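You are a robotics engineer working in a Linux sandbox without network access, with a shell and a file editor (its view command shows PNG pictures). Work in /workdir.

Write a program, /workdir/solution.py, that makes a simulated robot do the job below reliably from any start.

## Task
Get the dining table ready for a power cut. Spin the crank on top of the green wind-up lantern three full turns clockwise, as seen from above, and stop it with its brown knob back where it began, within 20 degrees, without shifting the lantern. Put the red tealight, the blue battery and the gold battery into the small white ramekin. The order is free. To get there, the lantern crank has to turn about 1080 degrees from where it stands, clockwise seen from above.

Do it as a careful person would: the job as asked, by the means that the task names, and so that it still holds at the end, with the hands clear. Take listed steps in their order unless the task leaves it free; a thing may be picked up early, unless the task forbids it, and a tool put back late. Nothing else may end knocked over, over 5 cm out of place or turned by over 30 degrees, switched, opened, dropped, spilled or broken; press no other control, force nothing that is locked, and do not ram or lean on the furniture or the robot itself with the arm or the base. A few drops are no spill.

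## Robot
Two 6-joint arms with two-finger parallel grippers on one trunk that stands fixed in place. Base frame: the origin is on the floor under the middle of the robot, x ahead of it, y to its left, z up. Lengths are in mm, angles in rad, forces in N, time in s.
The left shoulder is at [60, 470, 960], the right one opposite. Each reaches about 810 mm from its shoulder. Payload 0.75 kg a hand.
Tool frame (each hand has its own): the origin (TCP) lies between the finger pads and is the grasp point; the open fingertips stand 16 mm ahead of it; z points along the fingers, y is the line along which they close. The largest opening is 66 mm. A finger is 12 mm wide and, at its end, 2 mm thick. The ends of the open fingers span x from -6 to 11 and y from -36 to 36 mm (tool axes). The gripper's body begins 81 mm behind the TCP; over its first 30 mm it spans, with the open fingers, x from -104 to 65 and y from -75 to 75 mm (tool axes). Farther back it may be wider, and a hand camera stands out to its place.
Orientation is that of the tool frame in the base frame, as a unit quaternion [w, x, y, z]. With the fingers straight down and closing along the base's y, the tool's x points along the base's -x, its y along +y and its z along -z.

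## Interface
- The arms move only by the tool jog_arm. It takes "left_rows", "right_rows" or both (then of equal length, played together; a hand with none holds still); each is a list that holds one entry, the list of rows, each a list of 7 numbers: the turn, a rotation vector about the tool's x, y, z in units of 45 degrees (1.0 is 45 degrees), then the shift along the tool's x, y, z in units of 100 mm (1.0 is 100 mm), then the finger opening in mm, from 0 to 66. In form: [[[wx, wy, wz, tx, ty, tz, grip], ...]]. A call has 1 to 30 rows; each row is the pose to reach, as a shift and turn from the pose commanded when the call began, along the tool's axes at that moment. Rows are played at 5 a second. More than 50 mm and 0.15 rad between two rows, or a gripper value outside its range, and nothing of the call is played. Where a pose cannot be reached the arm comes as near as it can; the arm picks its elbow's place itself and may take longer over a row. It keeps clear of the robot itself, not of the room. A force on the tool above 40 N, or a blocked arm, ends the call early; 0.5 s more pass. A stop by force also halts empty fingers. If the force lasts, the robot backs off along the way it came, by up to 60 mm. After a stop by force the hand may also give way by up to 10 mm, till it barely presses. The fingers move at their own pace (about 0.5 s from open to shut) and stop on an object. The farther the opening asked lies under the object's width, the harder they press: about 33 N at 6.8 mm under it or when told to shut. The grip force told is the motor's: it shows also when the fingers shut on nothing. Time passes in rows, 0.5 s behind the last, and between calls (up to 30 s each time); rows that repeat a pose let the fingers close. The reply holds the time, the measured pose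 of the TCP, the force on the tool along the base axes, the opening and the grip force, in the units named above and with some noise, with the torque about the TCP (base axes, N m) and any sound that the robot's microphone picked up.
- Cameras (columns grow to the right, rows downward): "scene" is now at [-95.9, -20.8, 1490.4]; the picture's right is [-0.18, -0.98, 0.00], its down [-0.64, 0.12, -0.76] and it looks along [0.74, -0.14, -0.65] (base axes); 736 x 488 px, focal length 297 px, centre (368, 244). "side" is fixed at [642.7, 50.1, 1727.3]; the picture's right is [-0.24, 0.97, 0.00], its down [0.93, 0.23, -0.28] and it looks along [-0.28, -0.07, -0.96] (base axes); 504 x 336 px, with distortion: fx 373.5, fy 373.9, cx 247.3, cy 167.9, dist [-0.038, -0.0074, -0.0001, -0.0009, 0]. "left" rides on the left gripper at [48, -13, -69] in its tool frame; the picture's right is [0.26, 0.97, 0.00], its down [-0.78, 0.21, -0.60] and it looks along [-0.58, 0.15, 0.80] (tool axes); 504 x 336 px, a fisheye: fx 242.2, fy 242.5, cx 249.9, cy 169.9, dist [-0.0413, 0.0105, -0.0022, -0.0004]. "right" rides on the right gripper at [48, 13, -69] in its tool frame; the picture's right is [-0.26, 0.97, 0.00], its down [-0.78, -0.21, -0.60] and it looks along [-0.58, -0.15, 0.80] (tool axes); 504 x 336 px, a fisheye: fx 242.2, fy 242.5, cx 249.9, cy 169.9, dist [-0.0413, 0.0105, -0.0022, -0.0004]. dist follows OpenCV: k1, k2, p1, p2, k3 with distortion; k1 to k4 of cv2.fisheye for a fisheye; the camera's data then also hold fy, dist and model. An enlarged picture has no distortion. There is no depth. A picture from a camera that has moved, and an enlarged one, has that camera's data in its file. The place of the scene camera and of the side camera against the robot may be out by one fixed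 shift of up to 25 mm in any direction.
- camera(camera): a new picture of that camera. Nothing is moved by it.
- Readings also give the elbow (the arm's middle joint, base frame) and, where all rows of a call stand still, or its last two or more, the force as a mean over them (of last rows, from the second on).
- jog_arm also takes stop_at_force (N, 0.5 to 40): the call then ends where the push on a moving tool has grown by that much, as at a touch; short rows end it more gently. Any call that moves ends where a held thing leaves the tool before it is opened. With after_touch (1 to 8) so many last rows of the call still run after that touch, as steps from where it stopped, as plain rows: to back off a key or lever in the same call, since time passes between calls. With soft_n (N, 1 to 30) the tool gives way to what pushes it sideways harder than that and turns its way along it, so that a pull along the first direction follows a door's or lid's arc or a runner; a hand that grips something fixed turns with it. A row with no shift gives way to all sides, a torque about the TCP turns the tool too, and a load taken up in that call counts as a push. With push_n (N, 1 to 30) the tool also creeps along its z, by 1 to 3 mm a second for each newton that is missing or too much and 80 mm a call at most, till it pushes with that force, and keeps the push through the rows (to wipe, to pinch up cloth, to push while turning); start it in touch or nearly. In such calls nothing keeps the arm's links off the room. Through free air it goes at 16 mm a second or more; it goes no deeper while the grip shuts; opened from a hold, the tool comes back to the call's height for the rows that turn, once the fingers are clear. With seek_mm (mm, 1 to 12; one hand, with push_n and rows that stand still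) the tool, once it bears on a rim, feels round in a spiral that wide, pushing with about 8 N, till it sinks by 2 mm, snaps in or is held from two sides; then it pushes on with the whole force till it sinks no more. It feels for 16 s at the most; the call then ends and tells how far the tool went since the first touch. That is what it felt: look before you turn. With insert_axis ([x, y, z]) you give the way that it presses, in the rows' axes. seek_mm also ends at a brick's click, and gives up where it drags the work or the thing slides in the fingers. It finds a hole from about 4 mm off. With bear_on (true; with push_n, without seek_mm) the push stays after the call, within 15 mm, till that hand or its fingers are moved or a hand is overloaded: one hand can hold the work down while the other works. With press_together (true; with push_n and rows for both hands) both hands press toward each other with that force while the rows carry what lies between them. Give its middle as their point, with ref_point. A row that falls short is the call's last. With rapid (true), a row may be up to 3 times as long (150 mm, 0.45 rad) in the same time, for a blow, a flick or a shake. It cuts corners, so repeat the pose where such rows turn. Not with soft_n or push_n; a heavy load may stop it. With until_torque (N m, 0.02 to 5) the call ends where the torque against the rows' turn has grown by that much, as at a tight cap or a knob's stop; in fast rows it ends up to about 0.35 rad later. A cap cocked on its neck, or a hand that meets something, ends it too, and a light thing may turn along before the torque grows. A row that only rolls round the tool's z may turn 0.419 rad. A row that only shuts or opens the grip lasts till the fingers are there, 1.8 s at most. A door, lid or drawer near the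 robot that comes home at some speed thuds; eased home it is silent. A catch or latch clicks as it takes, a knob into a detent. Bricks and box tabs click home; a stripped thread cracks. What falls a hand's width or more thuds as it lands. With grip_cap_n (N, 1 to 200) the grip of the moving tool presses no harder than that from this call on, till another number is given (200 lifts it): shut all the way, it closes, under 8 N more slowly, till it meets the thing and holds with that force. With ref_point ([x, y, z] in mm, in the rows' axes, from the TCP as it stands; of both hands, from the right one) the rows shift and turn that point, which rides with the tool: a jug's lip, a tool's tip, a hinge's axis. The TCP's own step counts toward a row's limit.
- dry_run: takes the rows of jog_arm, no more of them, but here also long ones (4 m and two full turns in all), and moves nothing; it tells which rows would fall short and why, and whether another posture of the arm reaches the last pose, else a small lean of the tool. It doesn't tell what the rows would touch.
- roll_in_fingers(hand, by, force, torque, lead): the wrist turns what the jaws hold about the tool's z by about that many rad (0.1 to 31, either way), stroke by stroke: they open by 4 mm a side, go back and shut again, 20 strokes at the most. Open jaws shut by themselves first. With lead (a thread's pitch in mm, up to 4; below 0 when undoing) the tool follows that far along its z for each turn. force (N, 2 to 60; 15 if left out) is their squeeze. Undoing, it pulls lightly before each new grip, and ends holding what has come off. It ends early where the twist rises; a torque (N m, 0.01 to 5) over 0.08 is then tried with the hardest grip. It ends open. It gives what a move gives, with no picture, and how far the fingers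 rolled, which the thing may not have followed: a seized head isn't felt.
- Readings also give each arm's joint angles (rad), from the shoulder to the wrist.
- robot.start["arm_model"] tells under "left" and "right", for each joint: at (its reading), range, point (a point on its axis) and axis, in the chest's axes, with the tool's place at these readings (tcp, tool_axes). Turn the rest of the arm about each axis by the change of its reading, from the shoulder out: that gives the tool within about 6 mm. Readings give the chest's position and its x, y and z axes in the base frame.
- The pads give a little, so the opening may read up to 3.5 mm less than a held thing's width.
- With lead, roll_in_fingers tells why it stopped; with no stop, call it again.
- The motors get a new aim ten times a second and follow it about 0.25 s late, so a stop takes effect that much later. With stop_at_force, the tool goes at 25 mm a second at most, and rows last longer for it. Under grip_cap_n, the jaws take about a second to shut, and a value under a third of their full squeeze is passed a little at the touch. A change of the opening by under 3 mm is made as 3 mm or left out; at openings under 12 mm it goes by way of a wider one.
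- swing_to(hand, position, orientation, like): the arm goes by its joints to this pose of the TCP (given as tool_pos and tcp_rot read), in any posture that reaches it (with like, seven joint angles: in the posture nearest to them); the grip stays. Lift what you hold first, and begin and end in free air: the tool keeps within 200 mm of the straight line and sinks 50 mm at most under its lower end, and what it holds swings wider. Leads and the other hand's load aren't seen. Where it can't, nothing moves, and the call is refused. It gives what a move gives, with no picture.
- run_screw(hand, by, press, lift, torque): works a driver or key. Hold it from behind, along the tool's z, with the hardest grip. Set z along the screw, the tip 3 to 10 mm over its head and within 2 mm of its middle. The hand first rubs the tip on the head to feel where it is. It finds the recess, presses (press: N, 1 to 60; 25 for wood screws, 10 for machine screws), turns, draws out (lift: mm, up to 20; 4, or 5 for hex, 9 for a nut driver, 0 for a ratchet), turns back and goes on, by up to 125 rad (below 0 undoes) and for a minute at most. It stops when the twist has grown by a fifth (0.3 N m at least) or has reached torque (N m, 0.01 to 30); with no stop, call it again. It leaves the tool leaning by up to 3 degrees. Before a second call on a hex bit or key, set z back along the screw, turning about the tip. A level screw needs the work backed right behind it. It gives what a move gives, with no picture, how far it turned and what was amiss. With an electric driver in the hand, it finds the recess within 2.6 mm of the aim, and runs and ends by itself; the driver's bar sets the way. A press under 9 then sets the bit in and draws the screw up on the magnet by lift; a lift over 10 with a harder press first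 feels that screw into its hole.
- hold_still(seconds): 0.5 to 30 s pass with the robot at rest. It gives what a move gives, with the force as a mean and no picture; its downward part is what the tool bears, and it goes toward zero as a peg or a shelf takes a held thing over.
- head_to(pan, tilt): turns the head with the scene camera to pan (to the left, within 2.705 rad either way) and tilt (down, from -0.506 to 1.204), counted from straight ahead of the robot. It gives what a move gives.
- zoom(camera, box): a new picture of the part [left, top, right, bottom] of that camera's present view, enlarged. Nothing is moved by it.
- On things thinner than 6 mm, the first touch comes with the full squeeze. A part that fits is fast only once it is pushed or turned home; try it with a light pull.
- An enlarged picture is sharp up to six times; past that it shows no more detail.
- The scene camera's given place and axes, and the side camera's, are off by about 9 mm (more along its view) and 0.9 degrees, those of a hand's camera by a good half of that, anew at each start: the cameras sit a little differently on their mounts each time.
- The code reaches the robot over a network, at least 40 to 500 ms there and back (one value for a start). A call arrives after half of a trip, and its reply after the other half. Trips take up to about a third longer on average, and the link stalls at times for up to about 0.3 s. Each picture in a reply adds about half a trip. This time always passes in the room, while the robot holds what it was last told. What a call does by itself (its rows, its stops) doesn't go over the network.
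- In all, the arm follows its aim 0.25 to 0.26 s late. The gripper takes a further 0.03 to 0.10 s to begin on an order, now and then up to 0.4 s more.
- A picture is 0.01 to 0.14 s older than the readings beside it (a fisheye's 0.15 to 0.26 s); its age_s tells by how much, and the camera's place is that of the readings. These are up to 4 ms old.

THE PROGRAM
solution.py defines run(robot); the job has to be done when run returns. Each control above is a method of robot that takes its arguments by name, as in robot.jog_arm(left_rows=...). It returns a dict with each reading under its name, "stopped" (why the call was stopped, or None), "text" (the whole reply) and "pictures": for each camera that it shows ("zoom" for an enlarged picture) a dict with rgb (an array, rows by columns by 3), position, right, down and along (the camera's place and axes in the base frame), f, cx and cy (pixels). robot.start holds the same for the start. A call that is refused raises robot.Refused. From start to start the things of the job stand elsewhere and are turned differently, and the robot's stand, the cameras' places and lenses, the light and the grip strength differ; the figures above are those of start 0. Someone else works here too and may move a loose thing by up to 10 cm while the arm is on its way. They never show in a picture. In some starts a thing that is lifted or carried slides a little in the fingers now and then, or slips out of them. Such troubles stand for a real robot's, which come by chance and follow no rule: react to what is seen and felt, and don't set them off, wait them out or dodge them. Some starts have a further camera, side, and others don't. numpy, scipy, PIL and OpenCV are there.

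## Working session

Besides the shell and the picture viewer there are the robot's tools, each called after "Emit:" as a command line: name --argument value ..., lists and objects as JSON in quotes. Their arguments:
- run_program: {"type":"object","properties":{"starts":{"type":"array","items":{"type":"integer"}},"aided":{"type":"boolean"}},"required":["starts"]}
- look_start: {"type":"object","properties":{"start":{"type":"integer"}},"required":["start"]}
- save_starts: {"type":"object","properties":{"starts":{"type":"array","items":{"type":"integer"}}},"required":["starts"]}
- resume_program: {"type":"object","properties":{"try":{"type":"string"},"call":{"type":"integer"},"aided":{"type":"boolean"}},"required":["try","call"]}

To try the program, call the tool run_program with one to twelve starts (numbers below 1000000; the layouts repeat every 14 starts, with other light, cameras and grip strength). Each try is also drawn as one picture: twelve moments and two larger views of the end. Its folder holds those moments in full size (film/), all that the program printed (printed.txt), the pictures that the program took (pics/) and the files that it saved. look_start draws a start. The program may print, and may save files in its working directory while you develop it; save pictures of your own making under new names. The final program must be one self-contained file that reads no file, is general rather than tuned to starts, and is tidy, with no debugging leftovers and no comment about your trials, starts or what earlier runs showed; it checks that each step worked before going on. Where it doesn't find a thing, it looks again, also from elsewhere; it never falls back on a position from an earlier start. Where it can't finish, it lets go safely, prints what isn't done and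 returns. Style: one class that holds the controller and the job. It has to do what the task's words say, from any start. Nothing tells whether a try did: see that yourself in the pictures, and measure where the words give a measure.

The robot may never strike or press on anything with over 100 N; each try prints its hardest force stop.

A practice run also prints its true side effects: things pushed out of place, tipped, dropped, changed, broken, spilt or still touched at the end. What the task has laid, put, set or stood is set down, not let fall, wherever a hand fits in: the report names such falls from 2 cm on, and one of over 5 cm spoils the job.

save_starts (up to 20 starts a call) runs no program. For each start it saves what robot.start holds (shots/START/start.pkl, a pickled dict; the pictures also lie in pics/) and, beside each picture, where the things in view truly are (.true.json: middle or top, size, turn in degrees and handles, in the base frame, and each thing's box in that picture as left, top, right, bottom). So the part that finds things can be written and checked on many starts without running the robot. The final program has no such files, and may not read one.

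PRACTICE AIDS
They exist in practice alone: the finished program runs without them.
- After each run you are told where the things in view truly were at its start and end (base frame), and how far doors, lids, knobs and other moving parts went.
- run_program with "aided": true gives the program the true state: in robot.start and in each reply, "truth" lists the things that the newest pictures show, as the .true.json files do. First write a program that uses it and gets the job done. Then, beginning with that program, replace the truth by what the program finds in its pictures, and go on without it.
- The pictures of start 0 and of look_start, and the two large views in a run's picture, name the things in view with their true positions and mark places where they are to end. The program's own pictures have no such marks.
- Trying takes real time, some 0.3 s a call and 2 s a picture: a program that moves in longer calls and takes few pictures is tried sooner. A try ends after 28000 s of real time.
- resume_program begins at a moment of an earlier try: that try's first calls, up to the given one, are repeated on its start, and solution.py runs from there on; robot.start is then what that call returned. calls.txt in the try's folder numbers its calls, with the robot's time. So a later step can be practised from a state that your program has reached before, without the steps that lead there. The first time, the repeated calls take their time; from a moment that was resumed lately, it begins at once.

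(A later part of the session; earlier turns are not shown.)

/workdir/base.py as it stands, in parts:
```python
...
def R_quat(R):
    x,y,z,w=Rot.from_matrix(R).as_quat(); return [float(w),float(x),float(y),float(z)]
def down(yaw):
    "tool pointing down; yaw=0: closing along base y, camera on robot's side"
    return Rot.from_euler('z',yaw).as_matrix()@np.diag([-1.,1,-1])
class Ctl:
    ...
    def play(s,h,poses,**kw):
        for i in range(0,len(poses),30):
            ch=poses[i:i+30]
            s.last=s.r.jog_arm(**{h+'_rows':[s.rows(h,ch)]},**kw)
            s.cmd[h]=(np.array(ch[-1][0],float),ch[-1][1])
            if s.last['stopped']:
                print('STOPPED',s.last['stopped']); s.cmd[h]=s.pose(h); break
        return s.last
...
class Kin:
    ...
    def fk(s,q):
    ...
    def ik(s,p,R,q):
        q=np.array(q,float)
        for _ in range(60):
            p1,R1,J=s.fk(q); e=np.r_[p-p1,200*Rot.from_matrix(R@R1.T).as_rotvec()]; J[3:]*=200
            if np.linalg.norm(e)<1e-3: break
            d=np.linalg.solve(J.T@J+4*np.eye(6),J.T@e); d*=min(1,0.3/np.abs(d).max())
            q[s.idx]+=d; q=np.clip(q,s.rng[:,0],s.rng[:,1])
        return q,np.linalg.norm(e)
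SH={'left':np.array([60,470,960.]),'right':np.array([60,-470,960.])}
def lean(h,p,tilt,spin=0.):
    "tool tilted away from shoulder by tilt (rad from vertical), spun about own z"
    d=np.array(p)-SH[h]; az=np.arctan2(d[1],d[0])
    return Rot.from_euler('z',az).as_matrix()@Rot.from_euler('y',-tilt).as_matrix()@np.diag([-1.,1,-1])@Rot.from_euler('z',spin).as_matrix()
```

```bash
cd /workdir; ls runs; cut -c1-150 runs/005*/printed.txt | tail -n +18; for d in runs/006* runs/007* runs/008*; do echo $d; grep -c STOPPED $d/printed.txt; grep -E "^a(120|160|200|220|240|280|270|225) |STOP" $d/printed.txt | cut -c1-150; done
```

```text
002_start0
003_start2
004_start2
005_start18
005_start2
005_start4
005_start5
chest position: [0.2, -0.0, 960.0]
chest axes: [[1.0, 0.0, 0.0], [0.0, 1.0, 0.0], [0.0, 0.0, 1.0]]
head pan, tilt: [0.375, 0.785]
arrive 9.0 err [ -4.06  -2.13 -12.7 ] rot [-0.01  1.66 -0.03] F [-18.   0.   4.] [ 0.1   0.68  0.    1.43  0.01 -0.3  -0.01]
a20 11.8 err [ -3.68  -1.56 -11.9 ] rot [0.19 1.49 0.21] F [-18.  -0.   3.] [ 0.08  0.69  0.    1.42 -0.   -0.3  -0.  ]
a40 14.7 err [ -3.14  -2.09 -10.9 ] rot [0.12 1.42 0.08] F [-21.   0.   2.] [ 0.07  0.71  0.    1.37  0.   -0.28 -0.  ]
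a60 17.5 err [ -3.6   -1.25 -13.4 ] rot [ 0.09  1.39 -0.09] F [-21.   1.   4.] [ 0.05  0.75  0.    1.31 -0.   -0.26  0.  ]
a80 20.3 err [ -2.44  -1.46 -11.8 ] rot [0.16 1.16 0.04] F [-24.  -2.   2.] [ 0.05  0.8   0.    1.22 -0.01 -0.21  0.01]
a100 23.1 err [ -2.5   -0.07 -12.9 ] rot [ 0.03  1.32 -0.06] F [-25.  -0.   2.] [ 0.05  0.85  0.    1.12 -0.   -0.16  0.01]
a120 25.9 err [ -2.5    1.77 -13.2 ] rot [-0.14  1.49 -0.05] F [-27.   0.   3.] [ 0.05  0.9   0.    1.02 -0.   -0.11  0.  ]
a140 28.7 err [ -2.26   1.44 -12.9 ] rot [0.03 1.33 0.13] F [-30.  -1.   2.] [ 0.07  0.95  0.    0.93 -0.01 -0.07  0.01]
a160 31.6 err [ -1.81   1.85 -13.1 ] rot [-0.2   1.32 -0.16] F [-32.  -4.   2.] [ 0.08  0.98  0.    0.86  0.06 -0.04 -0.06]
a180 34.5 err [ -1.72   1.61 -14.7 ] rot [-0.26  1.42  0.03] F [-31.  -5.   1.] [ 0.1   0.99  0.    0.84  0.1  -0.02 -0.1 ]
a200 37.3 err [ -0.04   1.55 -16.  ] rot [-0.15  1.35  0.09] F [13.  1.  3.] [ 0.12  0.99  0.    0.84  0.04 -0.03 -0.04]
a220 40.1 err [ -0.58   2.07 -41.8 ] rot [-0.12  3.37 -0.23] F [32. -2. -5.] [ 0.13  0.99  0.    0.91 -0.01 -0.06  0.01]
a240 42.9 err [ -1.29   1.92 -43.7 ] rot [-0.03  3.48  0.  ] F [31. -2. -7.] [ 0.14  0.95  0.    1.   -0.02 -0.11  0.02]
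a260 45.7 err [ -0.84   1.09 -42.3 ] rot [-0.03  3.73  0.01] F [28. -1. -7.] [ 0.15  0.9   0.    1.1  -0.   -0.15  0.  ]
a280 48.5 err [ -1.16   0.47 -41.1 ] rot [-0.1   3.75  0.16] F [27. -1. -6.] [ 0.15  0.84  0.    1.2   0.01 -0.2  -0.01]
a300 51.4 err [ -1.2   -1.98 -38.4 ] rot [ 0.24  3.4  -0.06] F [25. -1. -7.] [ 0.15  0.8   0.    1.29  0.   -0.24  0.  ]
a320 54.2 err [ -0.86  -1.39 -37.7 ] rot [-0.04  3.31 -0.16] F [24. -2. -6.] [ 0.14  0.76  0.    1.36  0.01 -0.28 -0.01]
a340 57.1 err [ -0.62  -1.73 -36.9 ] rot [0.24 3.23 0.17] F [24. -2. -7.] [ 0.12  0.74  0.    1.4  -0.01 -0.3   0.  ]
a360 59.9 err [ -0.68  -1.79 -35.6 ] rot [0.24 3.13 0.  ] F [19.  1. -9.] [ 0.1   0.73  0.    1.41 -0.01 -0.31  0.01]
a45 62.5 err [ -2.66  -1.86 -14.5 ] rot [0.25 1.41 0.03] F [-20.  -1.   2.] [ 0.06  0.73  0.    1.36 -0.02 -0.28  0.01]
a90 65.2 err [ -2.71  -1.5  -12.3 ] rot [0.16 1.33 0.2 ] F [-24.  -3.   1.] [ 0.05  0.82  0.    1.17 -0.01 -0.18  0.  ]
a135 67.9 err [ -2.16   1.25 -14.1 ] rot [-0.24  1.33 -0.04] F [-29.  -1.   2.] [ 0.06  0.94  0.    0.95  0.03 -0.08 -0.03]
a180 70.6 err [ -1.3    1.45 -15.  ] rot [-0.26  1.51  0.03] F [-27.  -6.   4.] [ 0.1   0.99  0.    0.83  0.13 -0.02 -0.13]
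a225 73.2 err [ -1.07   1.95 -45.4 ] rot [-0.14  3.62 -0.28] F [34. -0. -8.] [ 0.13  0.99  0.    0.93  0.02 -0.07 -0.02]
a270 75.8 err [ -0.5    1.34 -42.1 ] rot [-0.16  3.72 -0.26] F [29. -1. -6.] [ 0.15  0.87  0.    1.15  0.02 -0.17 -0.01]
a315 78.5 err [ -0.32  -1.64 -38.4 ] rot [0.21 3.49 0.16] F [25. -0. -6.] [ 0.14  0.77  0.    1.34 -0.01 -0.27  0.01]
a360 81.1 err [ -0.52  -1.37 -36.5 ] rot [0.06 3.3  0.14] F [22.  1. -7.] [ 0.1   0.73  0.    1.41  0.01 -0.3  -0.01]
a90 83.7 err [ -3.24  -1.25 -12.1 ] rot [ 0.27  1.16 -0.03] F [-24.   0.   3.] [ 0.04  0.82  0.    1.18 -0.02 -0.19  0.02]
a180 86.4 err [ -1.92   1.59 -13.6 ] rot [-0.1   1.42  0.05] F [-32.  -2.   2.] [ 0.1   0.99  0.    0.84  0.03 -0.02 -0.03]
a270 89.0 err [ -0.69   1.32 -41.6 ] rot [-0.28  3.32  0.01] F [28. -3. -6.] [ 0.15  0.87  0.    1.15  0.02 -0.18 -0.02]
a360 91.8 err [ -1.21  -0.54 -36.3 ] rot [0.15 3.14 0.07] F [21.  0. -9.] [ 0.1   0.73  0.    1.42 -0.01 -0.31  0.01]
time_s: 0.9
left_tool_pos: [308.7, 174.5, 1060.1]
left_tcp_rot: [-0.004, 0.001, 1.0, 0.006]
left_contact_force: [0.3, -0.2, 4.7]
left_wrist_torque: [-0.05, -0.02, -0.06]
left_width: 66.0
left_gripper_force: 0.0
left_joint angles: [0.873, 0.101, 0.0, 1.445, -0.002, 1.613, 0.869]
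left_elbow: [117.9, 402.0, 1252.0]
right_tool_pos: [319.3, -153.2, 1062.2]
right_tcp_rot: [-0.004, -0.002, 1.0, -0.003]
right_contact_force: [-3.9, -3.6, -3.6]
right_wrist_torque: [0.18, -0.14, 0.02]
right_width: 66.0
right_gripper_force: 0.1
right_joint angles: [0.883, 0.178, 0.0, 1.335, 0.002, 1.639, 0.88]
right_elbow: [131.0, -383.0, 1245.0]
chest position: [0.1, -0.1, 960.1]
chest axes: [[1.0, 0.0, 0.0], [0.0, 1.0, 0.0], [0.0, 0.0, 1.0]]
head pan, tilt: [-0.199, 0.806]
arrive 7.5 err [-105.83   -9.53   22.5 ] rot [ 1.29 17.51  1.45] F [-16.  -1.   1.] [ 0.12  0.3   0.    1.76  0.2   0.02 -0.22]
a20 10.4 err [-104.37  -11.76   22.9 ] rot [ 1.31 17.16  1.67] F [-17.  -3.   0.] [ 0.09  0.31  0.    1.75  0.3   0.02 -0.32]
a40 13.2 err [-105.15  -13.13   21.2 ] rot [ 1.37 16.99  1.52] F [-15.  -4.   2.] [ 0.08  0.34  0.    1.72  0.45  0.02 -0.47]
a60 16.0 err [-104.75  -12.91   17.3 ] rot [ 1.57 16.89  2.13] F [-16.  -5.   2.] [ 0.06  0.37  0.    1.68  0.45  0.03 -0.49]
a80 18.8 err [-105.3   -11.98   15.9 ] rot [ 1.19 16.79  1.76] F [-19.  -4.   0.] [ 0.05  0.41  0.    1.62  0.3   0.04 -0.33]
a100 21.6 err [-105.69  -10.33   10.9 ] rot [ 0.94 16.89  2.05] F [-20.  -1.  -1.] [ 0.05  0.46  0.    1.56  0.12  0.06 -0.16]
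a120 24.4 err [-106.17  -10.75    6.9 ] rot [ 1.05 16.89  1.79] F [-19.  -2.   0.] [ 0.06  0.5   0.    1.5   0.1   0.07 -0.13]
a140 27.1 err [-105.4   -11.33    5.  ] rot [ 0.78 17.06  1.66] F [-21.   0.  -1.] [ 0.08  0.54  0.    1.44 -0.02  0.1  -0.01]
a160 29.9 err [-107.    -11.52    0.8 ] rot [ 0.82 17.    1.35] F [-22.   2.  -2.] [ 0.1   0.56  0.    1.42 -0.03  0.1   0.01]
a180 32.7 err [-107.43  -11.61    1.6 ] rot [ 1.07 17.09  1.2 ] F [-22.   1.  -1.] [ 0.12  0.57  0.    1.4   0.    0.11 -0.02]
a200 35.5 err [-104.36  -10.53    0.8 ] rot [ 1.17 16.92  0.88] F [ 9. -0.  4.] [ 0.14  0.57  0.    1.4   0.03  0.1  -0.04]
a220 38.3 err [-104.72  -10.79  -13.  ] rot [ 1.22 18.35  0.64] F [21. -0. -1.] [ 0.15  0.57  0.    1.44 -0.01  0.09  0.01]
a240 41.1 err [-104.01  -10.09  -13.5 ] rot [ 1.14 18.59  0.35] F [22. -2. -3.] [ 0.17  0.55  0.    1.48 -0.01  0.08  0.01]
a260 43.9 err [-104.16  -10.99   -8.9 ] rot [ 1.23 18.63  0.41] F [22. -2. -2.] [ 0.18  0.5   0.    1.54 -0.05  0.06  0.06]
a280 46.7 err [-103.88  -10.54   -3.3 ] rot [ 1.17 18.53  0.39] F [21. -2. -2.] [ 0.18  0.45  0.    1.61 -0.11  0.04  0.11]
a300 49.5 err [-102.32  -11.92    1.9 ] rot [ 1.48 18.53  0.51] F [21. -2. -2.] [ 0.18  0.41  0.    1.66 -0.    0.04  0.  ]
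a320 52.2 err [-101.32  -12.88    7.6 ] rot [ 1.49 18.17  0.39] F [19.  0. -5.] [ 0.16  0.37  0.    1.71  0.07  0.02 -0.07]
a340 55.0 err [-100.48  -12.15    8.9 ] rot [ 1.48 18.36  1.04] F [18. -1. -3.] [ 0.14  0.35  0.    1.73  0.09  0.02 -0.1 ]
a360 57.9 err [-100.53  -12.31    9.3 ] rot [ 1.4  18.43  1.33] F [15.  1. -4.] [ 0.12  0.34  0.    1.75  0.18  0.02 -0.2 ]
a45 60.5 err [-104.37  -11.87   20.8 ] rot [ 1.29 16.89  1.81] F [-16.  -5.   1.] [ 0.07  0.34  0.    1.71  0.37  0.03 -0.4 ]
a90 63.1 err [-105.53  -13.42   13.8 ] rot [ 1.35 16.95  1.94] F [-19.  -3.  -1.] [ 0.05  0.43  0.    1.59  0.23  0.05 -0.27]
a135 65.7 err [-106.68  -10.74    5.1 ] rot [ 0.97 16.9   1.73] F [-21.  -2.  -1.] [ 0.07  0.53  0.    1.46  0.06  0.09 -0.09]
a180 68.2 err [-106.96  -11.26   -0.2 ] rot [ 1.   17.25  1.1 ] F [-16.   1.   0.] [ 0.12  0.57  0.    1.4  -0.    0.11 -0.01]
a225 70.8 err [-103.67  -10.26  -16.1 ] rot [ 1.1  18.62  0.8 ] F [24. -1. -3.] [ 0.16  0.57  0.    1.44 -0.04  0.09  0.03]
a270 73.4 err [-103.36   -9.19   -5.7 ] rot [ 1.26 18.67  0.14] F [20. -3. -3.] [ 0.18  0.48  0.    1.57  0.01  0.06 -0.01]
a315 76.1 err [-101.68  -12.11    4.1 ] rot [ 1.46 18.43  0.48] F [19. -1. -2.] [ 0.17  0.38  0.    1.7   0.12  0.02 -0.12]
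a360 78.8 err [-100.11  -12.47   10.7 ] rot [ 1.49 18.27  1.27] F [17.  0. -4.] [ 0.12  0.34  0.    1.74  0.18  0.02 -0.2 ]
a90 81.4 err [-104.68  -12.94   13.1 ] rot [ 1.44 17.04  1.87] F [-19.  -3.  -1.] [ 0.05  0.44  0.    1.58  0.26  0.06 -0.29]
a180 84.0 err [-106.72   -9.63    1.7 ] rot [ 1.16 17.15  1.12] F [-21.  -1.  -1.] [ 0.11  0.57  0.    1.4   0.04  0.11 -0.05]
a270 86.6 err [-102.82  -10.54   -6.1 ] rot [ 1.32 18.69  0.39] F [22. -3. -3.] [ 0.18  0.48  0.    1.57 -0.04  0.06  0.04]
a360 89.2 err [-99.86 -12.95   7.8 ] rot [ 1.32 18.17  1.25] F [18. -0. -2.] [ 0.12  0.34  0.    1.75  0.01  0.01 -0.03]
time_s: 0.8
left_tool_pos: [313.3, 164.7, 1061.3]
left_tcp_rot: [-0.004, 0.001, 1.0, 0.005]
left_contact_force: [0.4, 0.9, 3.8]
left_wrist_torque: [-0.07, -0.03, 0.01]
left_width: 66.0
left_gripper_force: 0.1
left_joint angles: [0.878, 0.136, 0.0, 1.396, 0.0, 1.623, 0.874]
left_elbow: [124.1, 393.0, 1249.2]
right_tool_pos: [284.1, -59.1, 1060.4]
right_tcp_rot: [-0.003, -0.001, 1.0, -0.006]
right_contact_force: [2.0, 4.1, 2.3]
right_wrist_torque: [-0.13, 0.22, 0.01]
right_width: 66.0
right_gripper_force: 0.1
right_joint angles: [1.072, 0.412, 0.0, 0.995, 0.0, 1.749, 1.07]
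right_elbow: [144.0, -316.0, 1211.0]
chest position: [-0.1, -0.1, 959.9]
chest axes: [[1.0, 0.0, 0.0], [0.0, 1.0, 0.0], [0.0, 0.0, 1.0]]
head pan, tilt: [0.197, 0.658]
arrive 8.8 err [ -2.34  -2.26 -13.2 ] rot [0.06 1.67 0.05] F [-18.   1.   4.] [ 0.1   0.69  0.    1.42  0.01 -0.3  -0.01]
a20 11.4 err [ -4.13  -2.11 -13.1 ] rot [ 0.07  1.57 -0.13] F [-17.  -1.   3.] [ 0.08  0.69  0.    1.42  0.   -0.3  -0.  ]
a40 14.1 err [ -2.52  -1.22 -11.2 ] rot [0.21 1.41 0.  ] F [-21.  -1.   2.] [ 0.07  0.71  0.    1.37 -0.01 -0.28  0.01]
a60 16.7 err [ -2.06  -0.6  -12.7 ] rot [-0.01  1.33  0.14] F [-23.  -1.   2.] [ 0.05  0.75  0.    1.3   0.01 -0.25 -0.01]
a80 19.3 err [ -2.98  -1.11 -11.7 ] rot [0.38 1.33 0.31] F [-23.  -2.   3.] [ 0.04  0.79  0.    1.22 -0.02 -0.21  0.01]
a100 22.0 err [ -2.65   0.41 -12.8 ] rot [0.08 1.33 0.19] F [-26.  -1.   3.] [ 0.04  0.85  0.    1.12 -0.02 -0.16  0.02]
a120 24.6 err [ -2.32   0.98 -13.5 ] rot [-0.39  1.33  0.01] F [-28.  -1.   2.] [ 0.05  0.9   0.    1.02  0.07 -0.11 -0.07]
a140 27.2 err [ -1.46   1.42 -13.5 ] rot [-0.19  1.32 -0.14] F [-29.  -2.   1.] [ 0.07  0.95  0.    0.92  0.02 -0.07 -0.02]
a160 29.9 err [ -1.5    1.78 -13.3 ] rot [-0.22  1.17  0.  ] F [-31.  -4.   2.] [ 0.08  0.98  0.    0.86  0.05 -0.04 -0.05]
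a180 32.5 err [ -1.46   2.04 -14.6 ] rot [-0.3   1.44  0.35] F [-19.  -2.   3.] [ 0.1   1.    0.    0.83  0.06 -0.02 -0.07]
a200 35.1 err [ -0.01   2.25 -18.4 ] rot [-0.25  1.53  0.32] F [14.  2.  1.] [ 0.12  1.    0.    0.84  0.07 -0.03 -0.07]
a220 37.8 err [ -0.72   1.46 -43.4 ] rot [-0.04  3.38 -0.14] F [32. -2. -6.] [ 0.13  1.    0.    0.91 -0.02 -0.06  0.02]
a240 40.6 err [ -1.16   0.63 -43.6 ] rot [-0.35  3.64 -0.04] F [29.  1. -7.] [ 0.15  0.95  0.    1.    0.07 -0.1  -0.07]
a260 43.2 err [ -1.05   1.17 -43.4 ] rot [-0.34  3.4  -0.16] F [29. -1. -7.] [ 0.15  0.9   0.    1.1   0.04 -0.16 -0.03]
a280 45.9 err [ -0.69  -0.19 -39.9 ] rot [0.05 3.42 0.2 ] F [27. -3. -8.] [ 0.15  0.84  0.    1.2  -0.   -0.2  -0.  ]
a300 48.5 err [ -1.24  -1.58 -38.1 ] rot [ 0.17  3.4  -0.15] F [25. -2. -7.] [ 0.15  0.8   0.    1.29 -0.   -0.25  0.01]
a320 51.1 err [ -0.06  -0.41 -37.  ] rot [-0.08  3.08  0.18] F [23.  0. -8.] [ 0.14  0.76  0.    1.35  0.01 -0.28 -0.01]
a340 53.8 err [ -0.96  -2.37 -37.6 ] rot [0.16 3.23 0.08] F [23. -2. -7.] [ 0.12  0.74  0.    1.4  -0.   -0.3   0.  ]
a360 56.4 err [ -1.82  -2.41 -35.9 ] rot [0.22 3.3  0.15] F [18. -1. -8.] [ 0.1   0.73  0.    1.42  0.   -0.3  -0.01]
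a45 58.9 err [ -3.49  -0.64 -15.5 ] rot [0.3  1.58 0.28] F [-18.  -0.   1.] [ 0.06  0.73  0.    1.36 -0.02 -0.28  0.01]
a90 61.3 err [ -2.68  -0.79 -12.1 ] rot [0.34 1.32 0.06] F [-24.  -3.   4.] [ 0.04  0.82  0.    1.17 -0.03 -0.18  0.03]
a135 63.7 err [ -2.34   1.13 -13.  ] rot [-0.17  1.65  0.04] F [-29.  -1.   3.] [ 0.06  0.93  0.    0.95  0.03 -0.07 -0.03]
a180 66.1 err [ -2.33   1.65 -13.9 ] rot [-0.08  1.5  -0.12] F [-27.  -3.   2.] [ 0.1   0.99  0.    0.84  0.06 -0.02 -0.06]
a225 68.6 err [ -0.64   1.69 -45.1 ] rot [-0.23  3.63 -0.2 ] F [34.  0. -7.] [ 0.14  0.99  0.    0.93  0.05 -0.07 -0.05]
a270 71.0 err [  0.25   0.91 -42.  ] rot [-0.16  3.39 -0.23] F [27. -1. -7.] [ 0.15  0.88  0.    1.15  0.   -0.18 -0.  ]
a315 73.4 err [ -0.75  -0.38 -38.5 ] rot [0.14 3.16 0.09] F [24. -3. -6.] [ 0.14  0.77  0.    1.34 -0.02 -0.28  0.01]
a360 75.9 err [ -1.19  -1.64 -37.2 ] rot [ 0.24  3.22 -0.  ] F [23.  1. -7.] [ 0.1   0.73  0.    1.42 -0.01 -0.31  0.01]
a90 78.3 err [ -2.88  -1.82 -11.6 ] rot [ 0.19  1.32 -0.12] F [-24.  -1.   2.] [ 0.05  0.82  0.    1.17 -0.02 -0.18  0.02]
a180 80.7 err [ -2.15   0.86 -14.6 ] rot [-0.1   1.58  0.04] F [-29.  -3.   3.] [ 0.1   0.99  0.    0.84  0.05 -0.02 -0.05]
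a270 83.2 err [ -0.07   0.07 -41.2 ] rot [ 0.14  3.56 -0.05] F [28. -2. -6.] [ 0.15  0.87  0.    1.15 -0.01 -0.17  0.01]
a360 85.6 err [ -0.4   -1.56 -36.  ] rot [0.16 3.39 0.06] F [24. -0. -7.] [ 0.1   0.73  0.    1.41  0.   -0.3  -0.  ]
time_s: 0.8
left_tool_pos: [262.8, 124.4, 1086.6]
left_tcp_rot: [-0.003, 0.001, 1.0, 0.004]
left_contact_force: [-0.3, 0.9, 4.3]
left_wrist_torque: [-0.05, -0.06, 0.0]
left_width: 66.1
left_gripper_force: 0.0
left_joint angles: [1.04, 0.155, 0.0, 1.285, 0.0, 1.71, 1.037]
left_elbow: [112.8, 379.0, 1247.2]
right_tool_pos: [282.5, -64.6, 1060.8]
right_tcp_rot: [-0.003, -0.001, 1.0, -0.005]
right_contact_force: [5.8, 11.9, 7.9]
right_wrist_torque: [-0.4, 0.26, 0.0]
right_width: 66.1
right_gripper_force: 0.1
right_joint angles: [1.068, 0.386, 0.0, 1.035, 0.0, 1.733, 1.066]
right_elbow: [141.0, -323.1, 1216.0]
chest position: [0.1, 0.1, 959.9]
chest axes: [[1.0, 0.0, 0.0], [0.0, 1.0, 0.0], [0.0, 0.0, 1.0]]
head pan, tilt: [-0.22, 0.695]
arrive 7.5 err [-107.84  -12.54   23.9 ] rot [ 1.38 17.66  1.36] F [-16.  -1.   0.] [ 0.12  0.29  0.    1.77  0.12  0.03 -0.14]
a20 10.1 err [-105.7   -14.51   25.  ] rot [ 1.56 17.09  1.62] F [-16.  -3.  -1.] [ 0.1   0.31  0.    1.75  0.21  0.02 -0.24]
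a40 12.8 err [-106.31  -13.54   22.5 ] rot [ 1.35 17.05  1.68] F [-15.  -2.   1.] [ 0.08  0.33  0.    1.73  0.27  0.02 -0.29]
a60 15.5 err [-106.33  -14.17   20.5 ] rot [ 1.43 16.89  1.95] F [-16.  -3.   1.] [ 0.06  0.36  0.    1.68  0.28  0.03 -0.31]
a80 18.1 err [-106.    -14.06   17.5 ] rot [ 1.39 16.89  2.19] F [-18.  -3.   0.] [ 0.06  0.41  0.    1.62  0.22  0.05 -0.26]
a100 20.7 err [-106.88  -12.56   13.9 ] rot [ 1.03 16.95  1.97] F [-19.  -0.  -0.] [ 0.06  0.45  0.    1.56  0.05  0.07 -0.08]
a120 23.3 err [-107.4   -11.47    8.  ] rot [ 0.73 16.95  1.75] F [-19.  -0.  -1.] [ 0.07  0.5   0.    1.5   0.01  0.08 -0.04]
a140 26.0 err [-108.36  -10.92    4.6 ] rot [ 1.05 17.05  1.44] F [-19.   1.   2.] [ 0.08  0.53  0.    1.45  0.05  0.09 -0.07]
a160 28.6 err [-107.8  -10.6    2.5] rot [ 1.07 16.89  1.3 ] F [-20.  -0.   0.] [ 0.09  0.56  0.    1.42  0.04  0.1  -0.06]
a180 31.2 err [-108.44  -10.61    1.5 ] rot [ 0.84 17.09  1.09] F [-16.   1.  -0.] [ 0.12  0.56  0.    1.41 -0.02  0.11  0.  ]
a200 33.9 err [-105.74  -10.77    2.2 ] rot [ 1.08 16.77  0.96] F [-1. -1.  1.] [ 0.14  0.57  0.    1.41  0.02  0.1  -0.03]
a220 36.6 err [-105.38  -11.26   -9.5 ] rot [ 1.06 18.1   0.64] F [17. -1. -1.] [ 0.16  0.56  0.    1.44 -0.05  0.1   0.05]
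a240 39.2 err [-104.7   -11.17  -14.3 ] rot [ 1.07 18.95  0.4 ] F [21. -1. -5.] [ 0.17  0.55  0.    1.48 -0.06  0.09  0.06]
a260 41.8 err [-104.92  -10.36  -10.8 ] rot [ 1.   18.79  0.29] F [20. -3. -4.] [ 0.18  0.5   0.    1.55 -0.11  0.06  0.12]
a280 44.4 err [-104.57  -10.61   -5.6 ] rot [ 1.16 18.96  0.52] F [21. -2. -4.] [ 0.18  0.45  0.    1.61 -0.13  0.05  0.13]
a300 47.0 err [-103.98  -13.4    -1.2 ] rot [ 1.7  18.8   0.76] F [21. -3. -2.] [ 0.18  0.41  0.    1.67 -0.04  0.03  0.04]
a320 49.7 err [-102.96  -13.54    3.9 ] rot [ 1.64 18.7   0.7 ] F [20. -2. -4.] [ 0.17  0.37  0.    1.71 -0.01  0.02  0.01]
a340 52.3 err [-102.04  -13.62    5.9 ] rot [ 1.5  18.61  0.87] F [20. -1. -3.] [ 0.15  0.35  0.    1.74  0.04  0.02 -0.04]
a360 54.9 err [-101.48  -13.82    8.4 ] rot [ 1.49 18.58  1.25] F [14. -1. -5.] [ 0.12  0.34  0.    1.75  0.13  0.02 -0.15]
a45 57.3 err [-105.99  -14.74   22.5 ] rot [ 1.45 16.89  1.83] F [-17.  -4.  -0.] [ 0.07  0.34  0.    1.72  0.24  0.02 -0.27]
a90 59.7 err [-106.77  -15.16   14.8 ] rot [ 1.58 16.79  2.05] F [-17.  -3.   0.] [ 0.06  0.43  0.    1.59  0.26  0.05 -0.29]
a135 62.1 err [-107.36  -11.01    5.  ] rot [ 0.9  16.9   1.64] F [-20.  -2.  -1.] [ 0.07  0.53  0.    1.46  0.05  0.09 -0.07]
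a180 64.5 err [-108.77  -11.24    2.1 ] rot [ 0.91 17.25  1.17] F [-22.   2.  -1.] [ 0.12  0.56  0.    1.41 -0.03  0.11  0.01]
a225 67.0 err [-105.16  -11.41  -11.9 ] rot [ 1.19 18.46  0.74] F [19. -0. -2.] [ 0.16  0.56  0.    1.45 -0.02  0.09  0.02]
a270 69.4 err [-104.83  -10.54   -7.  ] rot [ 1.18 18.78  0.21] F [22. -3. -4.] [ 0.18  0.47  0.    1.58 -0.06  0.06  0.07]
a315 71.9 err [-103.1   -14.07    2.7 ] rot [ 1.59 18.71  0.8 ] F [19. -1. -3.] [ 0.17  0.38  0.    1.7   0.01  0.03 -0.01]
a360 74.3 err [-102.44  -13.31    6.8 ] rot [ 1.48 18.79  1.41] F [11. -1. -7.] [ 0.12  0.34  0.    1.75  0.06  0.02 -0.07]
a90 76.8 err [-106.25  -14.3    14.1 ] rot [ 1.49 16.79  2.12] F [-18.  -3.   0.] [ 0.06  0.43  0.    1.59  0.19  0.05 -0.23]
a180 79.2 err [-108.3  -12.     2.5] rot [ 1.09 17.24  1.03] F [-21.   0.  -1.] [ 0.12  0.56  0.    1.4  -0.    0.11 -0.01]
a270 81.6 err [-103.84  -10.44   -8.5 ] rot [ 1.17 19.04  0.35] F [22. -2. -4.] [ 0.18  0.48  0.    1.57 -0.07  0.06  0.07]
a360 84.1 err [-102.46  -14.11    7.2 ] rot [ 1.44 18.67  1.  ] F [19. -1. -3.] [ 0.12  0.34  0.    1.75 -0.01  0.02  0.01]
runs/006*
runs/007*
runs/008*grep: runs/006*/printed.txt: No such file or directory
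grep: runs/006*/printed.txt: No such file or directory
grep: runs/007*/printed.txt: No such file or directory
grep: runs/007*/printed.txt: No such file or directory
grep: runs/008*/printed.txt: No such file or directory
grep: runs/008*/printed.txt: No such file or directory
```

```bash
cd /workdir; cat > exp5.py <<'E'
def run(robot):
    c=Ctl(robot); log=[]; rng=np.random.default_rng(int(robot.start['left_tool_pos'][0]*10))
    for h in('left','right'):
        k=Kin(robot.start['arm_model'][h],np.array(robot.start['chest position']))
        q=np.array(c.last[h+'_joint angles'])
        for d,z,t in ((380,1050,5),(470,870,0),(560,870,10),(640,880,35),(600,900,40),(680,990,60),(690,990,80),(720,990,85)):
            az=0.05 if h=='right' else -0.05
            p=SH[h]+np.array([d*np.cos(az),d*np.sin(az),z-960]); R=lean(h,p,np.radians(t))
            q,e=k.ik(p,R,np.array([0.05,0.5,0,1.2,0,0.8 if t<70 else -0.3,0]))
            c.last=robot.swing_to(hand=h,position=p.tolist(),orientation=R_quat(R),like=q.tolist()); c.cmd[h]=(p,R)
            qc=q.copy()
            for i in range(7):
                if i==6: qn=q.copy()
                else:
                    qn=q+(rng.choice([-1,1],7) if i==0 else np.where(rng.random(7)<.7,-1,1)*np.sign(qc-q))*np.array([.05,.04,0,.05,.08,.06,.08])*rng.uniform(.5,1.3,7)
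                n=int(rng.choice([2,4,8]))
                c.play(h,[k.fk(qc+(qn-qc)*(j+1)/n)[:2] for j in range(n)])
                r={x:y for x,y in c.last.items() if x not in('pictures','truth')}
                r2=None
                if i%3==2:
                    c.last=robot.hold_still(seconds=2.); r2={x:y for x,y in c.last.items() if x not in('pictures','truth')}
                log.append(dict(h=h,q0=qc.copy(),q1=qn.copy(),n=n,r=r,r2=r2,cmd=c.cmd[h])); qc=qn
        p=SH[h]+[300,0,120]; R=down(0)
        c.last=robot.swing_to(hand=h,position=p.tolist(),orientation=R_quat(R),like=[0,0,0,1.5,0,1.5,0]); c.cmd[h]=(p,R)
    pickle.dump((robot.start['arm_model'],robot.start['chest position'],log),open('log.pkl','wb'))
E
cat base.py exp5.py > solution.py
```

```text
(no output)
```

Emit:
run_program --starts '[3,21]' --aided true

```text
start 3: the program crashed; ended at 94 s after 47 calls; force stops 0; side effects: none; picture: runs/006_start3/film.png
truly, at the start (base frame, mm): lantern crank middle [551.0, -71.0, 944.0], turned to 0.0 degrees (shut 0.0, open 360.0); tealight middle [533.0, 188.0, 767.0], turned -39.0 degrees; ramekin top [403.0, -49.0, 764.0], turned -135.0 degrees; rechargeable battery middle [482.0, -207.0, 767.0], turned 14.0 degrees; rechargeable battery middle [433.0, 61.0, 767.0], turned 142.0 degrees; ramekin middle [403.0, -49.0, 783.0], turned -135.0 degrees; wind-up lantern middle [573.0, -49.0, 835.0], turned -135.0 degrees
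truly, at the end (base frame, mm): lantern crank middle [551.0, -71.0, 944.0], turned to 0.0 degrees (shut 0.0, open 360.0); tealight middle [533.0, 188.0, 767.0], turned -39.0 degrees; ramekin top [403.0, -49.0, 764.0], turned -135.0 degrees; rechargeable battery middle [482.0, -207.0, 767.0], turned 14.0 degrees; rechargeable battery middle [433.0, 61.0, 767.0], turned 142.0 degrees; ramekin middle [403.0, -49.0, 783.0], turned -135.0 degrees; wind-up lantern middle [573.0, -49.0, 835.0], turned -135.0 degrees
truly, parts that move: lantern crank turns from 0 (shut) to 360 (open) degrees: 0 at the start, 0 to 0 on the way, 0 at the end; salt mill top turns from 0 (shut) to 360 (open) degrees: 0 at the start, 0 to 0 on the way, 0 at the end
Traceback (most recent call last):
  File "solution.py", line 97, in run
    c.play(h,[k.fk(qc+(qn-qc)*(j+1)/n)[:2] for j in range(n)])
    ~~~~~~^^^^^^^^^^^^^^^^^^^^^^^^^^^^^^^^^^^^^^^^^^^^^^^^^^^^
  File "solution.py", line 25, in play
    s.last=s.r.jog_arm(**{h+'_rows':[s.rows(h,ch)]},**kw)
           ~~~~~~~~~~~^^^^^^^^^^^^^^^^^^^^^^^^^^^^^^^^^^^
Refused: row 1 steps farther than a row can; nothing moved

start 21: the program crashed; ended at 33 s after 18 calls; force stops 0; side effects: none; picture: runs/006_start21/film.png
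truly, at the start (base frame, mm): lantern crank middle [551.0, -1.0, 944.0], turned to 0.0 degrees (shut 0.0, open 360.0); tealight middle [581.0, 153.0, 767.0], turned -126.0 degrees; ramekin top [403.0, 21.0, 764.0], turned -135.0 degrees; rechargeable battery middle [465.0, -129.0, 767.0], turned 102.0 degrees; rechargeable battery middle [444.0, 83.0, 767.0], turned -29.0 degrees; ramekin middle [403.0, 21.0, 783.0], turned -135.0 degrees; wind-up lantern middle [573.0, 21.0, 835.0], turned -135.0 degrees
truly, at the end (base frame, mm): lantern crank middle [551.0, -1.0, 944.0], turned to 0.0 degrees (shut 0.0, open 360.0); tealight middle [581.0, 153.0, 767.0], turned -126.0 degrees; ramekin top [403.0, 21.0, 764.0], turned -135.0 degrees; rechargeable battery middle [465.0, -129.0, 767.0], turned 102.0 degrees; rechargeable battery middle [444.0, 83.0, 767.0], turned -29.0 degrees; ramekin middle [403.0, 21.0, 783.0], turned -135.0 degrees; wind-up lantern middle [573.0, 21.0, 835.0], turned -135.0 degrees
truly, parts that move: lantern crank turns from 0 (shut) to 360 (open) degrees: 0 at the start, 0 to 0 on the way, 0 at the end
Traceback (most recent call last):
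  File "solution.py", line 97, in run
    c.play(h,[k.fk(qc+(qn-qc)*(j+1)/n)[:2] for j in range(n)])
    ~~~~~~^^^^^^^^^^^^^^^^^^^^^^^^^^^^^^^^^^^^^^^^^^^^^^^^^^^^
  File "solution.py", line 25, in play
    s.last=s.r.jog_arm(**{h+'_rows':[s.rows(h,ch)]},**kw)
           ~~~~~~~~~~~^^^^^^^^^^^^^^^^^^^^^^^^^^^^^^^^^^^
Refused: row 1 steps farther than a row can; nothing moved
```

```bash
cd /workdir; sed -i 's/rng.choice(\[2,4,8\])/rng.choice([5,8,14])/' exp5.py; cat base.py exp5.py > solution.py
```

```text
(no output)
```

Emit:
run_program --starts '[3,21]'

```text
start 3: the program ran to its end; ended at 425 s after 162 calls; force stops 0; side effects: none; picture: runs/007_start3/film.png
truly, at the start (base frame, mm): lantern crank middle [551.0, -71.0, 944.0], turned to 0.0 degrees (shut 0.0, open 360.0); tealight middle [533.0, 188.0, 767.0], turned -39.0 degrees; ramekin top [403.0, -49.0, 764.0], turned -135.0 degrees; rechargeable battery middle [482.0, -207.0, 767.0], turned 14.0 degrees; rechargeable battery middle [433.0, 61.0, 767.0], turned 142.0 degrees; ramekin middle [403.0, -49.0, 783.0], turned -135.0 degrees; wind-up lantern middle [573.0, -49.0, 835.0], turned -135.0 degrees
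truly, at the end (base frame, mm): lantern crank middle [551.0, -71.0, 944.0], turned to 0.0 degrees (shut 0.0, open 360.0); tealight middle [533.0, 188.0, 767.0], turned -39.0 degrees; ramekin top [403.0, -49.0, 764.0], turned -135.0 degrees; rechargeable battery middle [482.0, -207.0, 767.0], turned 14.0 degrees; rechargeable battery middle [433.0, 61.0, 767.0], turned 142.0 degrees
truly, parts that move: lantern crank turns from 0 (shut) to 360 (open) degrees: 0 at the start, 0 to 0 on the way, 0 at the end; salt mill top turns from 0 (shut) to 360 (open) degrees: 0 at the start, 0 to 0 on the way, 0 at the end; lunch bag flap turns from 0 (shut) to 140 (open) degrees: -0 at the start, -0 to -0 on the way, -0 at the end; lunch bag strap turns from 0 (shut) to 90 (open) degrees: -8 at the start, -8 to -8 on the way, -8 at the end

start 21: the program ran to its end; ended at 399 s after 162 calls; force stops 0; side effects: none; picture: runs/007_start21/film.png
truly, at the start (base frame, mm): lantern crank middle [551.0, -1.0, 944.0], turned to 0.0 degrees (shut 0.0, open 360.0); tealight middle [581.0, 153.0, 767.0], turned -126.0 degrees; ramekin top [403.0, 21.0, 764.0], turned -135.0 degrees; rechargeable battery middle [465.0, -129.0, 767.0], turned 102.0 degrees; rechargeable battery middle [444.0, 83.0, 767.0], turned -29.0 degrees; ramekin middle [403.0, 21.0, 783.0], turned -135.0 degrees; wind-up lantern middle [573.0, 21.0, 835.0], turned -135.0 degrees
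truly, at the end (base frame, mm): lantern crank middle [551.0, -1.0, 944.0], turned to 0.0 degrees (shut 0.0, open 360.0); tealight middle [581.0, 153.0, 767.0], turned -126.0 degrees; ramekin top [403.0, 21.0, 764.0], turned -135.0 degrees; rechargeable battery middle [465.0, -129.0, 767.0], turned 102.0 degrees; rechargeable battery middle [444.0, 83.0, 767.0], turned -29.0 degrees
truly, parts that move: lantern crank turns from 0 (shut) to 360 (open) degrees: 0 at the start, 0 to 0 on the way, 0 at the end; salt mill top turns from 0 (shut) to 360 (open) degrees: 0 at the start, 0 to 0 on the way, 0 at the end; pepper mill top turns from 0 (shut) to 360 (open) degrees: 0 at the start, 0 to 0 on the way, 0 at the end; lunch bag flap turns from 0 (shut) to 140 (open) degrees: -0 at the start, -0 to -0 on the way, -0 at the end; lunch bag strap turns from 0 (shut) to 90 (open) degrees: -8 at the start, -8 to -8 on the way, -8 at the end; jewellery box lid turns from 0 (shut) to 88 (open) degrees: -0 at the start, -0 to -0 on the way, -0 at the end
```

```bash
cd /workdir; cat > tmp/fr.py <<'E'
exec(open('base.py').read())
np.set_printoptions(precision=1,suppress=True,linewidth=190)
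for run in ('007_start3','007_start21'):
    m,ch,log=pickle.load(open(f'runs/{run}/log.pkl','rb'))
    for h in ('left','right'):
        k=Kin(m[h],np.array(ch)); L=[l for l in log if l['h']==h]
        print(run,h,'  per joint (mrad): lag when + / lag when -   [q_meas-q_cmd]')
        for g in range(0,len(L),7):
            E=[];S=[];C=[]
            for l in L[g:g+7]:
                qm=np.array(l['r'][h+'_joint angles']); E.append((qm-l['q1'])*1000); S.append(l['q1']-l['q0'])
                if l['r2']: C.append((np.array(l['r2'][h+'_joint angles'])-qm)*1000*np.sign(l['q1']-l['q0']))
            E=np.array(E);S=np.array(S); s=''
            for j in k.idx:
                a=E[S[:,j]>.035,j]; b=E[S[:,j]<-.035,j]
                s+=' |%4.0f %4.0f ~%.0f'%(a.mean() if len(a) else np.nan,b.mean() if len(b) else np.nan,np.mean([x.std() for x in(a,b) if len(x)]))
            p=L[g+6]['cmd'][0]-SH[h]
            print('d%3.0f z%4.0f'%(np.hypot(*p[:2]),p[2]),L[g+6]['q1'][[1,3,5]].round(1),s,'creep',np.mean(C,0)[k.idx].round())
E
python3 tmp/fr.py
```

```text
007_start3 left   per joint (mrad): lag when + / lag when -   [q_meas-q_cmd]
d380 z  90 [0.  1.6 1.5]  |  -4    5 ~1 |   1   32 ~2 |  -0   16 ~5 |  -3    5 ~1 |  -5    3 ~3 |  -5    3 ~2 creep [1. 0. 1. 0. 0. 0.]
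d470 z -90 [0.5 1.5 1.1]  |  -1    2 ~0 |   6   43 ~1 |  -3   17 ~2 |  -2    5 ~2 |  -2    4 ~3 |  -5    5 ~3 creep [1. 2. 1. 2. 0. 0.]
d560 z -90 [0.7 1.2 1.1]  |  -3    2 ~1 |   4   49 ~2 |  -1   15 ~4 |  -5    3 ~3 |  -3    3 ~4 |  -4    5 ~3 creep [1. 2. 1. 3. 1. 2.]
d640 z -80 [0.7 1.2 0.6]  |  -3    3 ~1 |   7   53 ~1 |  -5   10 ~0 |  -3   -0 ~5 |  -1   11 ~1 |  -3    7 ~4 creep [ 0.  2.  3.  1. -1.  0.]
d600 z -60 [0.5 1.5 0.4]  |  -3    2 ~0 |   4   48 ~1 |   2   13 ~2 |   1   -0 ~3 |  -4    8 ~4 |  -3    5 ~4 creep [0. 0. 1. 0. 1. 1.]
d680 z  30 [0.6 1.3 0.2]  |  -3    4 ~1 |   5   50 ~1 |   2   17 ~4 |  -3    2 ~5 |   3    4 ~2 |  -1    6 ~9 creep [0. 3. 2. 1. 2. 1.]
d690 z  30 [ 0.6  1.4 -0.3]  |  -1    3 ~2 |   6   51 ~2 |  -3   16 ~2 |   4    3 ~10 |  -4    8 ~1 |  -7   -5 ~7 creep [ 1.  2.  3. -4.  0. -1.]
d720 z  30 [ 0.8  1.3 -0.4]  |  -2    0 ~0 |   5   47 ~2 |   5   19 ~4 |  -1   -8 ~5 |  -3   11 ~3 |  -7    8 ~3 creep [ 0.  2.  3.  4.  1. -1.]
007_start3 right   per joint (mrad): lag when + / lag when -   [q_meas-q_cmd]
d380 z  90 [0.  1.6 1.5]  |  -2    4 ~1 |  -0   36 ~1 |  -4   15 ~1 |  -5    2 ~2 |  -1    7 ~2 |  -1    6 ~2 creep [1. 2. 2. 0. 1. 0.]
d470 z -90 [0.5 1.5 1.1]  |  -3    1 ~1 |   3   44 ~3 |  -4   17 ~3 |  -5    1 ~2 |  -3    3 ~2 |  -2    4 ~2 creep [0. 3. 1. 0. 0. 1.]
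d560 z -90 [0.7 1.2 1.1]  |  -2    2 ~1 |   8   51 ~4 |  -0   11 ~3 |  -4    2 ~2 |  -5    9 ~3 |  -1    2 ~1 creep [0. 1. 1. 0. 1. 0.]
d640 z -80 [0.7 1.2 0.6]  |  -4    3 ~1 |   3   52 ~0 |  -2   10 ~1 |  -5    9 ~2 |   0   12 ~3 |  -3    3 ~4 creep [ 1.  0. -1.  1.  0. -2.]
d600 z -60 [0.5 1.5 0.4]  |  -2    2 ~1 |   0   46 ~2 |  -1   18 ~2 |  -5   -2 ~3 |  -0    6 ~2 |  -2    8 ~5 creep [1. 2. 0. 0. 1. 0.]
d680 z  30 [0.6 1.3 0.2]  |  -0    1 ~1 |   4   49 ~3 |  -3   16 ~3 | -17   14 ~7 |  -2    9 ~1 |  -8   -1 ~13 creep [0. 2. 1. 0. 2. 0.]
d690 z  30 [ 0.6  1.4 -0.3]  |  -2    2 ~1 |   3   45 ~3 |  -6   17 ~0 |  -2   -4 ~11 |  -1   10 ~0 |   5    5 ~13 creep [0. 3. 3. 6. 1. 2.]
d720 z  30 [ 0.8  1.3 -0.4]  |  -1    2 ~1 |   3   51 ~4 |   2   22 ~1 |   9   -0 ~7 |  -4    6 ~1 |  -8    5 ~6 creep [ 0.  1.  3. -1.  2.  1.]
007_start21 left   per joint (mrad): lag when + / lag when -   [q_meas-q_cmd]
d380 z  90 [0.  1.6 1.4]  |  -3   -0 ~3 |  -1   35 ~0 |  -3   13 ~2 |  -8    6 ~2 |  -1    7 ~2 |  -3    2 ~3 creep [2. 0. 4. 1. 1. 1.]
d470 z -90 [0.5 1.5 1.1]  |  -4    2 ~1 |   4   42 ~2 |  -3   18 ~5 |  -5    4 ~2 |  -5    2 ~3 |  -5    3 ~2 creep [1. 1. 3. 0. 1. 1.]
d560 z -90 [0.7 1.2 1.1]  |  -2    3 ~1 |   5   51 ~1 |   0   19 ~2 |  -3    2 ~2 |  -5   -0 ~3 |  -5    3 ~2 creep [2. 0. 6. 1. 0. 1.]
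d640 z -80 [0.7 1.2 0.6]  |  -2    2 ~1 |   8   55 ~1 |  -4   13 ~1 |  -4    6 ~4 |   2    8 ~3 |  -2   -3 ~1 creep [1. 2. 3. 1. 0. 0.]
d600 z -60 [0.5 1.5 0.4]  |  -4    2 ~2 |   5   47 ~1 |  -0   16 ~1 |   2    1 ~5 |  -3    5 ~1 |  -6    5 ~8 creep [0. 2. 3. 2. 0. 0.]
d680 z  30 [0.6 1.3 0.2]  |  -4    7 ~0 |   4   48 ~0 |   2   18 ~2 |  -8   16 ~18 |  -3   11 ~2 |  -9   10 ~20 creep [ 1.  1.  2. -1.  2. -1.]
d690 z  30 [ 0.6  1.4 -0.3]  |  -3    1 ~1 |   4   48 ~1 |   0   15 ~2 |  -3   -6 ~5 |  -1    9 ~2 |   5    1 ~6 creep [0. 2. 3. 3. 1. 4.]
d720 z  30 [ 0.8  1.3 -0.4]  |  -2    1 ~1 |   5   46 ~5 |  -1   23 ~4 |   6   -0 ~9 |  -2    8 ~1 | -10   13 ~4 creep [ 1.  1.  1.  0.  0. -1.]
007_start21 right   per joint (mrad): lag when + / lag when -   [q_meas-q_cmd]
d380 z  90 [0.  1.6 1.4]  |  -6    1 ~1 |   4   33 ~2 |  -3   14 ~4 |  -2    4 ~1 |  -4    4 ~1 |  -7    2 ~1 creep [0. 1. 2. 1. 3. 1.]
d470 z -90 [0.5 1.5 1.1]  |  -5    3 ~1 |   8   43 ~2 |  -3   12 ~1 |  -2    5 ~1 |  -2    4 ~3 |  -2    3 ~2 creep [1. 2. 1. 1. 0. 0.]
d560 z -90 [0.7 1.2 1.1]  |  -0    3 ~0 |   4   52 ~1 |   0   11 ~2 |  -5    0 ~2 |  -4    6 ~2 |  -4    6 ~3 creep [ 1. -1.  2.  0.  2.  0.]
d640 z -80 [0.7 1.2 0.6]  |  -2    2 ~1 |   5   49 ~0 |   0   13 ~4 |  -3    4 ~3 |  -3    4 ~2 |  -2    1 ~5 creep [1. 0. 3. 4. 1. 0.]
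d600 z -60 [0.5 1.5 0.4]  |  -2    2 ~1 |   6   46 ~2 |  -1   11 ~3 |  -1    1 ~5 |  -0    7 ~2 |  -0    2 ~7 creep [2. 2. 4. 1. 2. 0.]
d680 z  30 [0.6 1.3 0.2]  |   1    2 ~1 |   7   48 ~2 |   1   12 ~3 |  -5    3 ~9 |  -1   10 ~3 |  -9   11 ~4 creep [0. 1. 5. 0. 1. 2.]
d690 z  30 [ 0.6  1.4 -0.3]  |  -2    2 ~0 |  10   49 ~0 |  -2   13 ~2 |  -1    2 ~4 |   0    7 ~3 |  -1   -0 ~3 creep [ 0.  2.  3.  1.  1. -1.]
d720 z  30 [ 0.8  1.3 -0.4]  |  -0    3 ~1 |   9   49 ~2 |  -2   13 ~2 |  -1   11 ~9 |   2    7 ~1 |  -9   15 ~2 creep [0. 2. 2. 3. 2. 2.]
```

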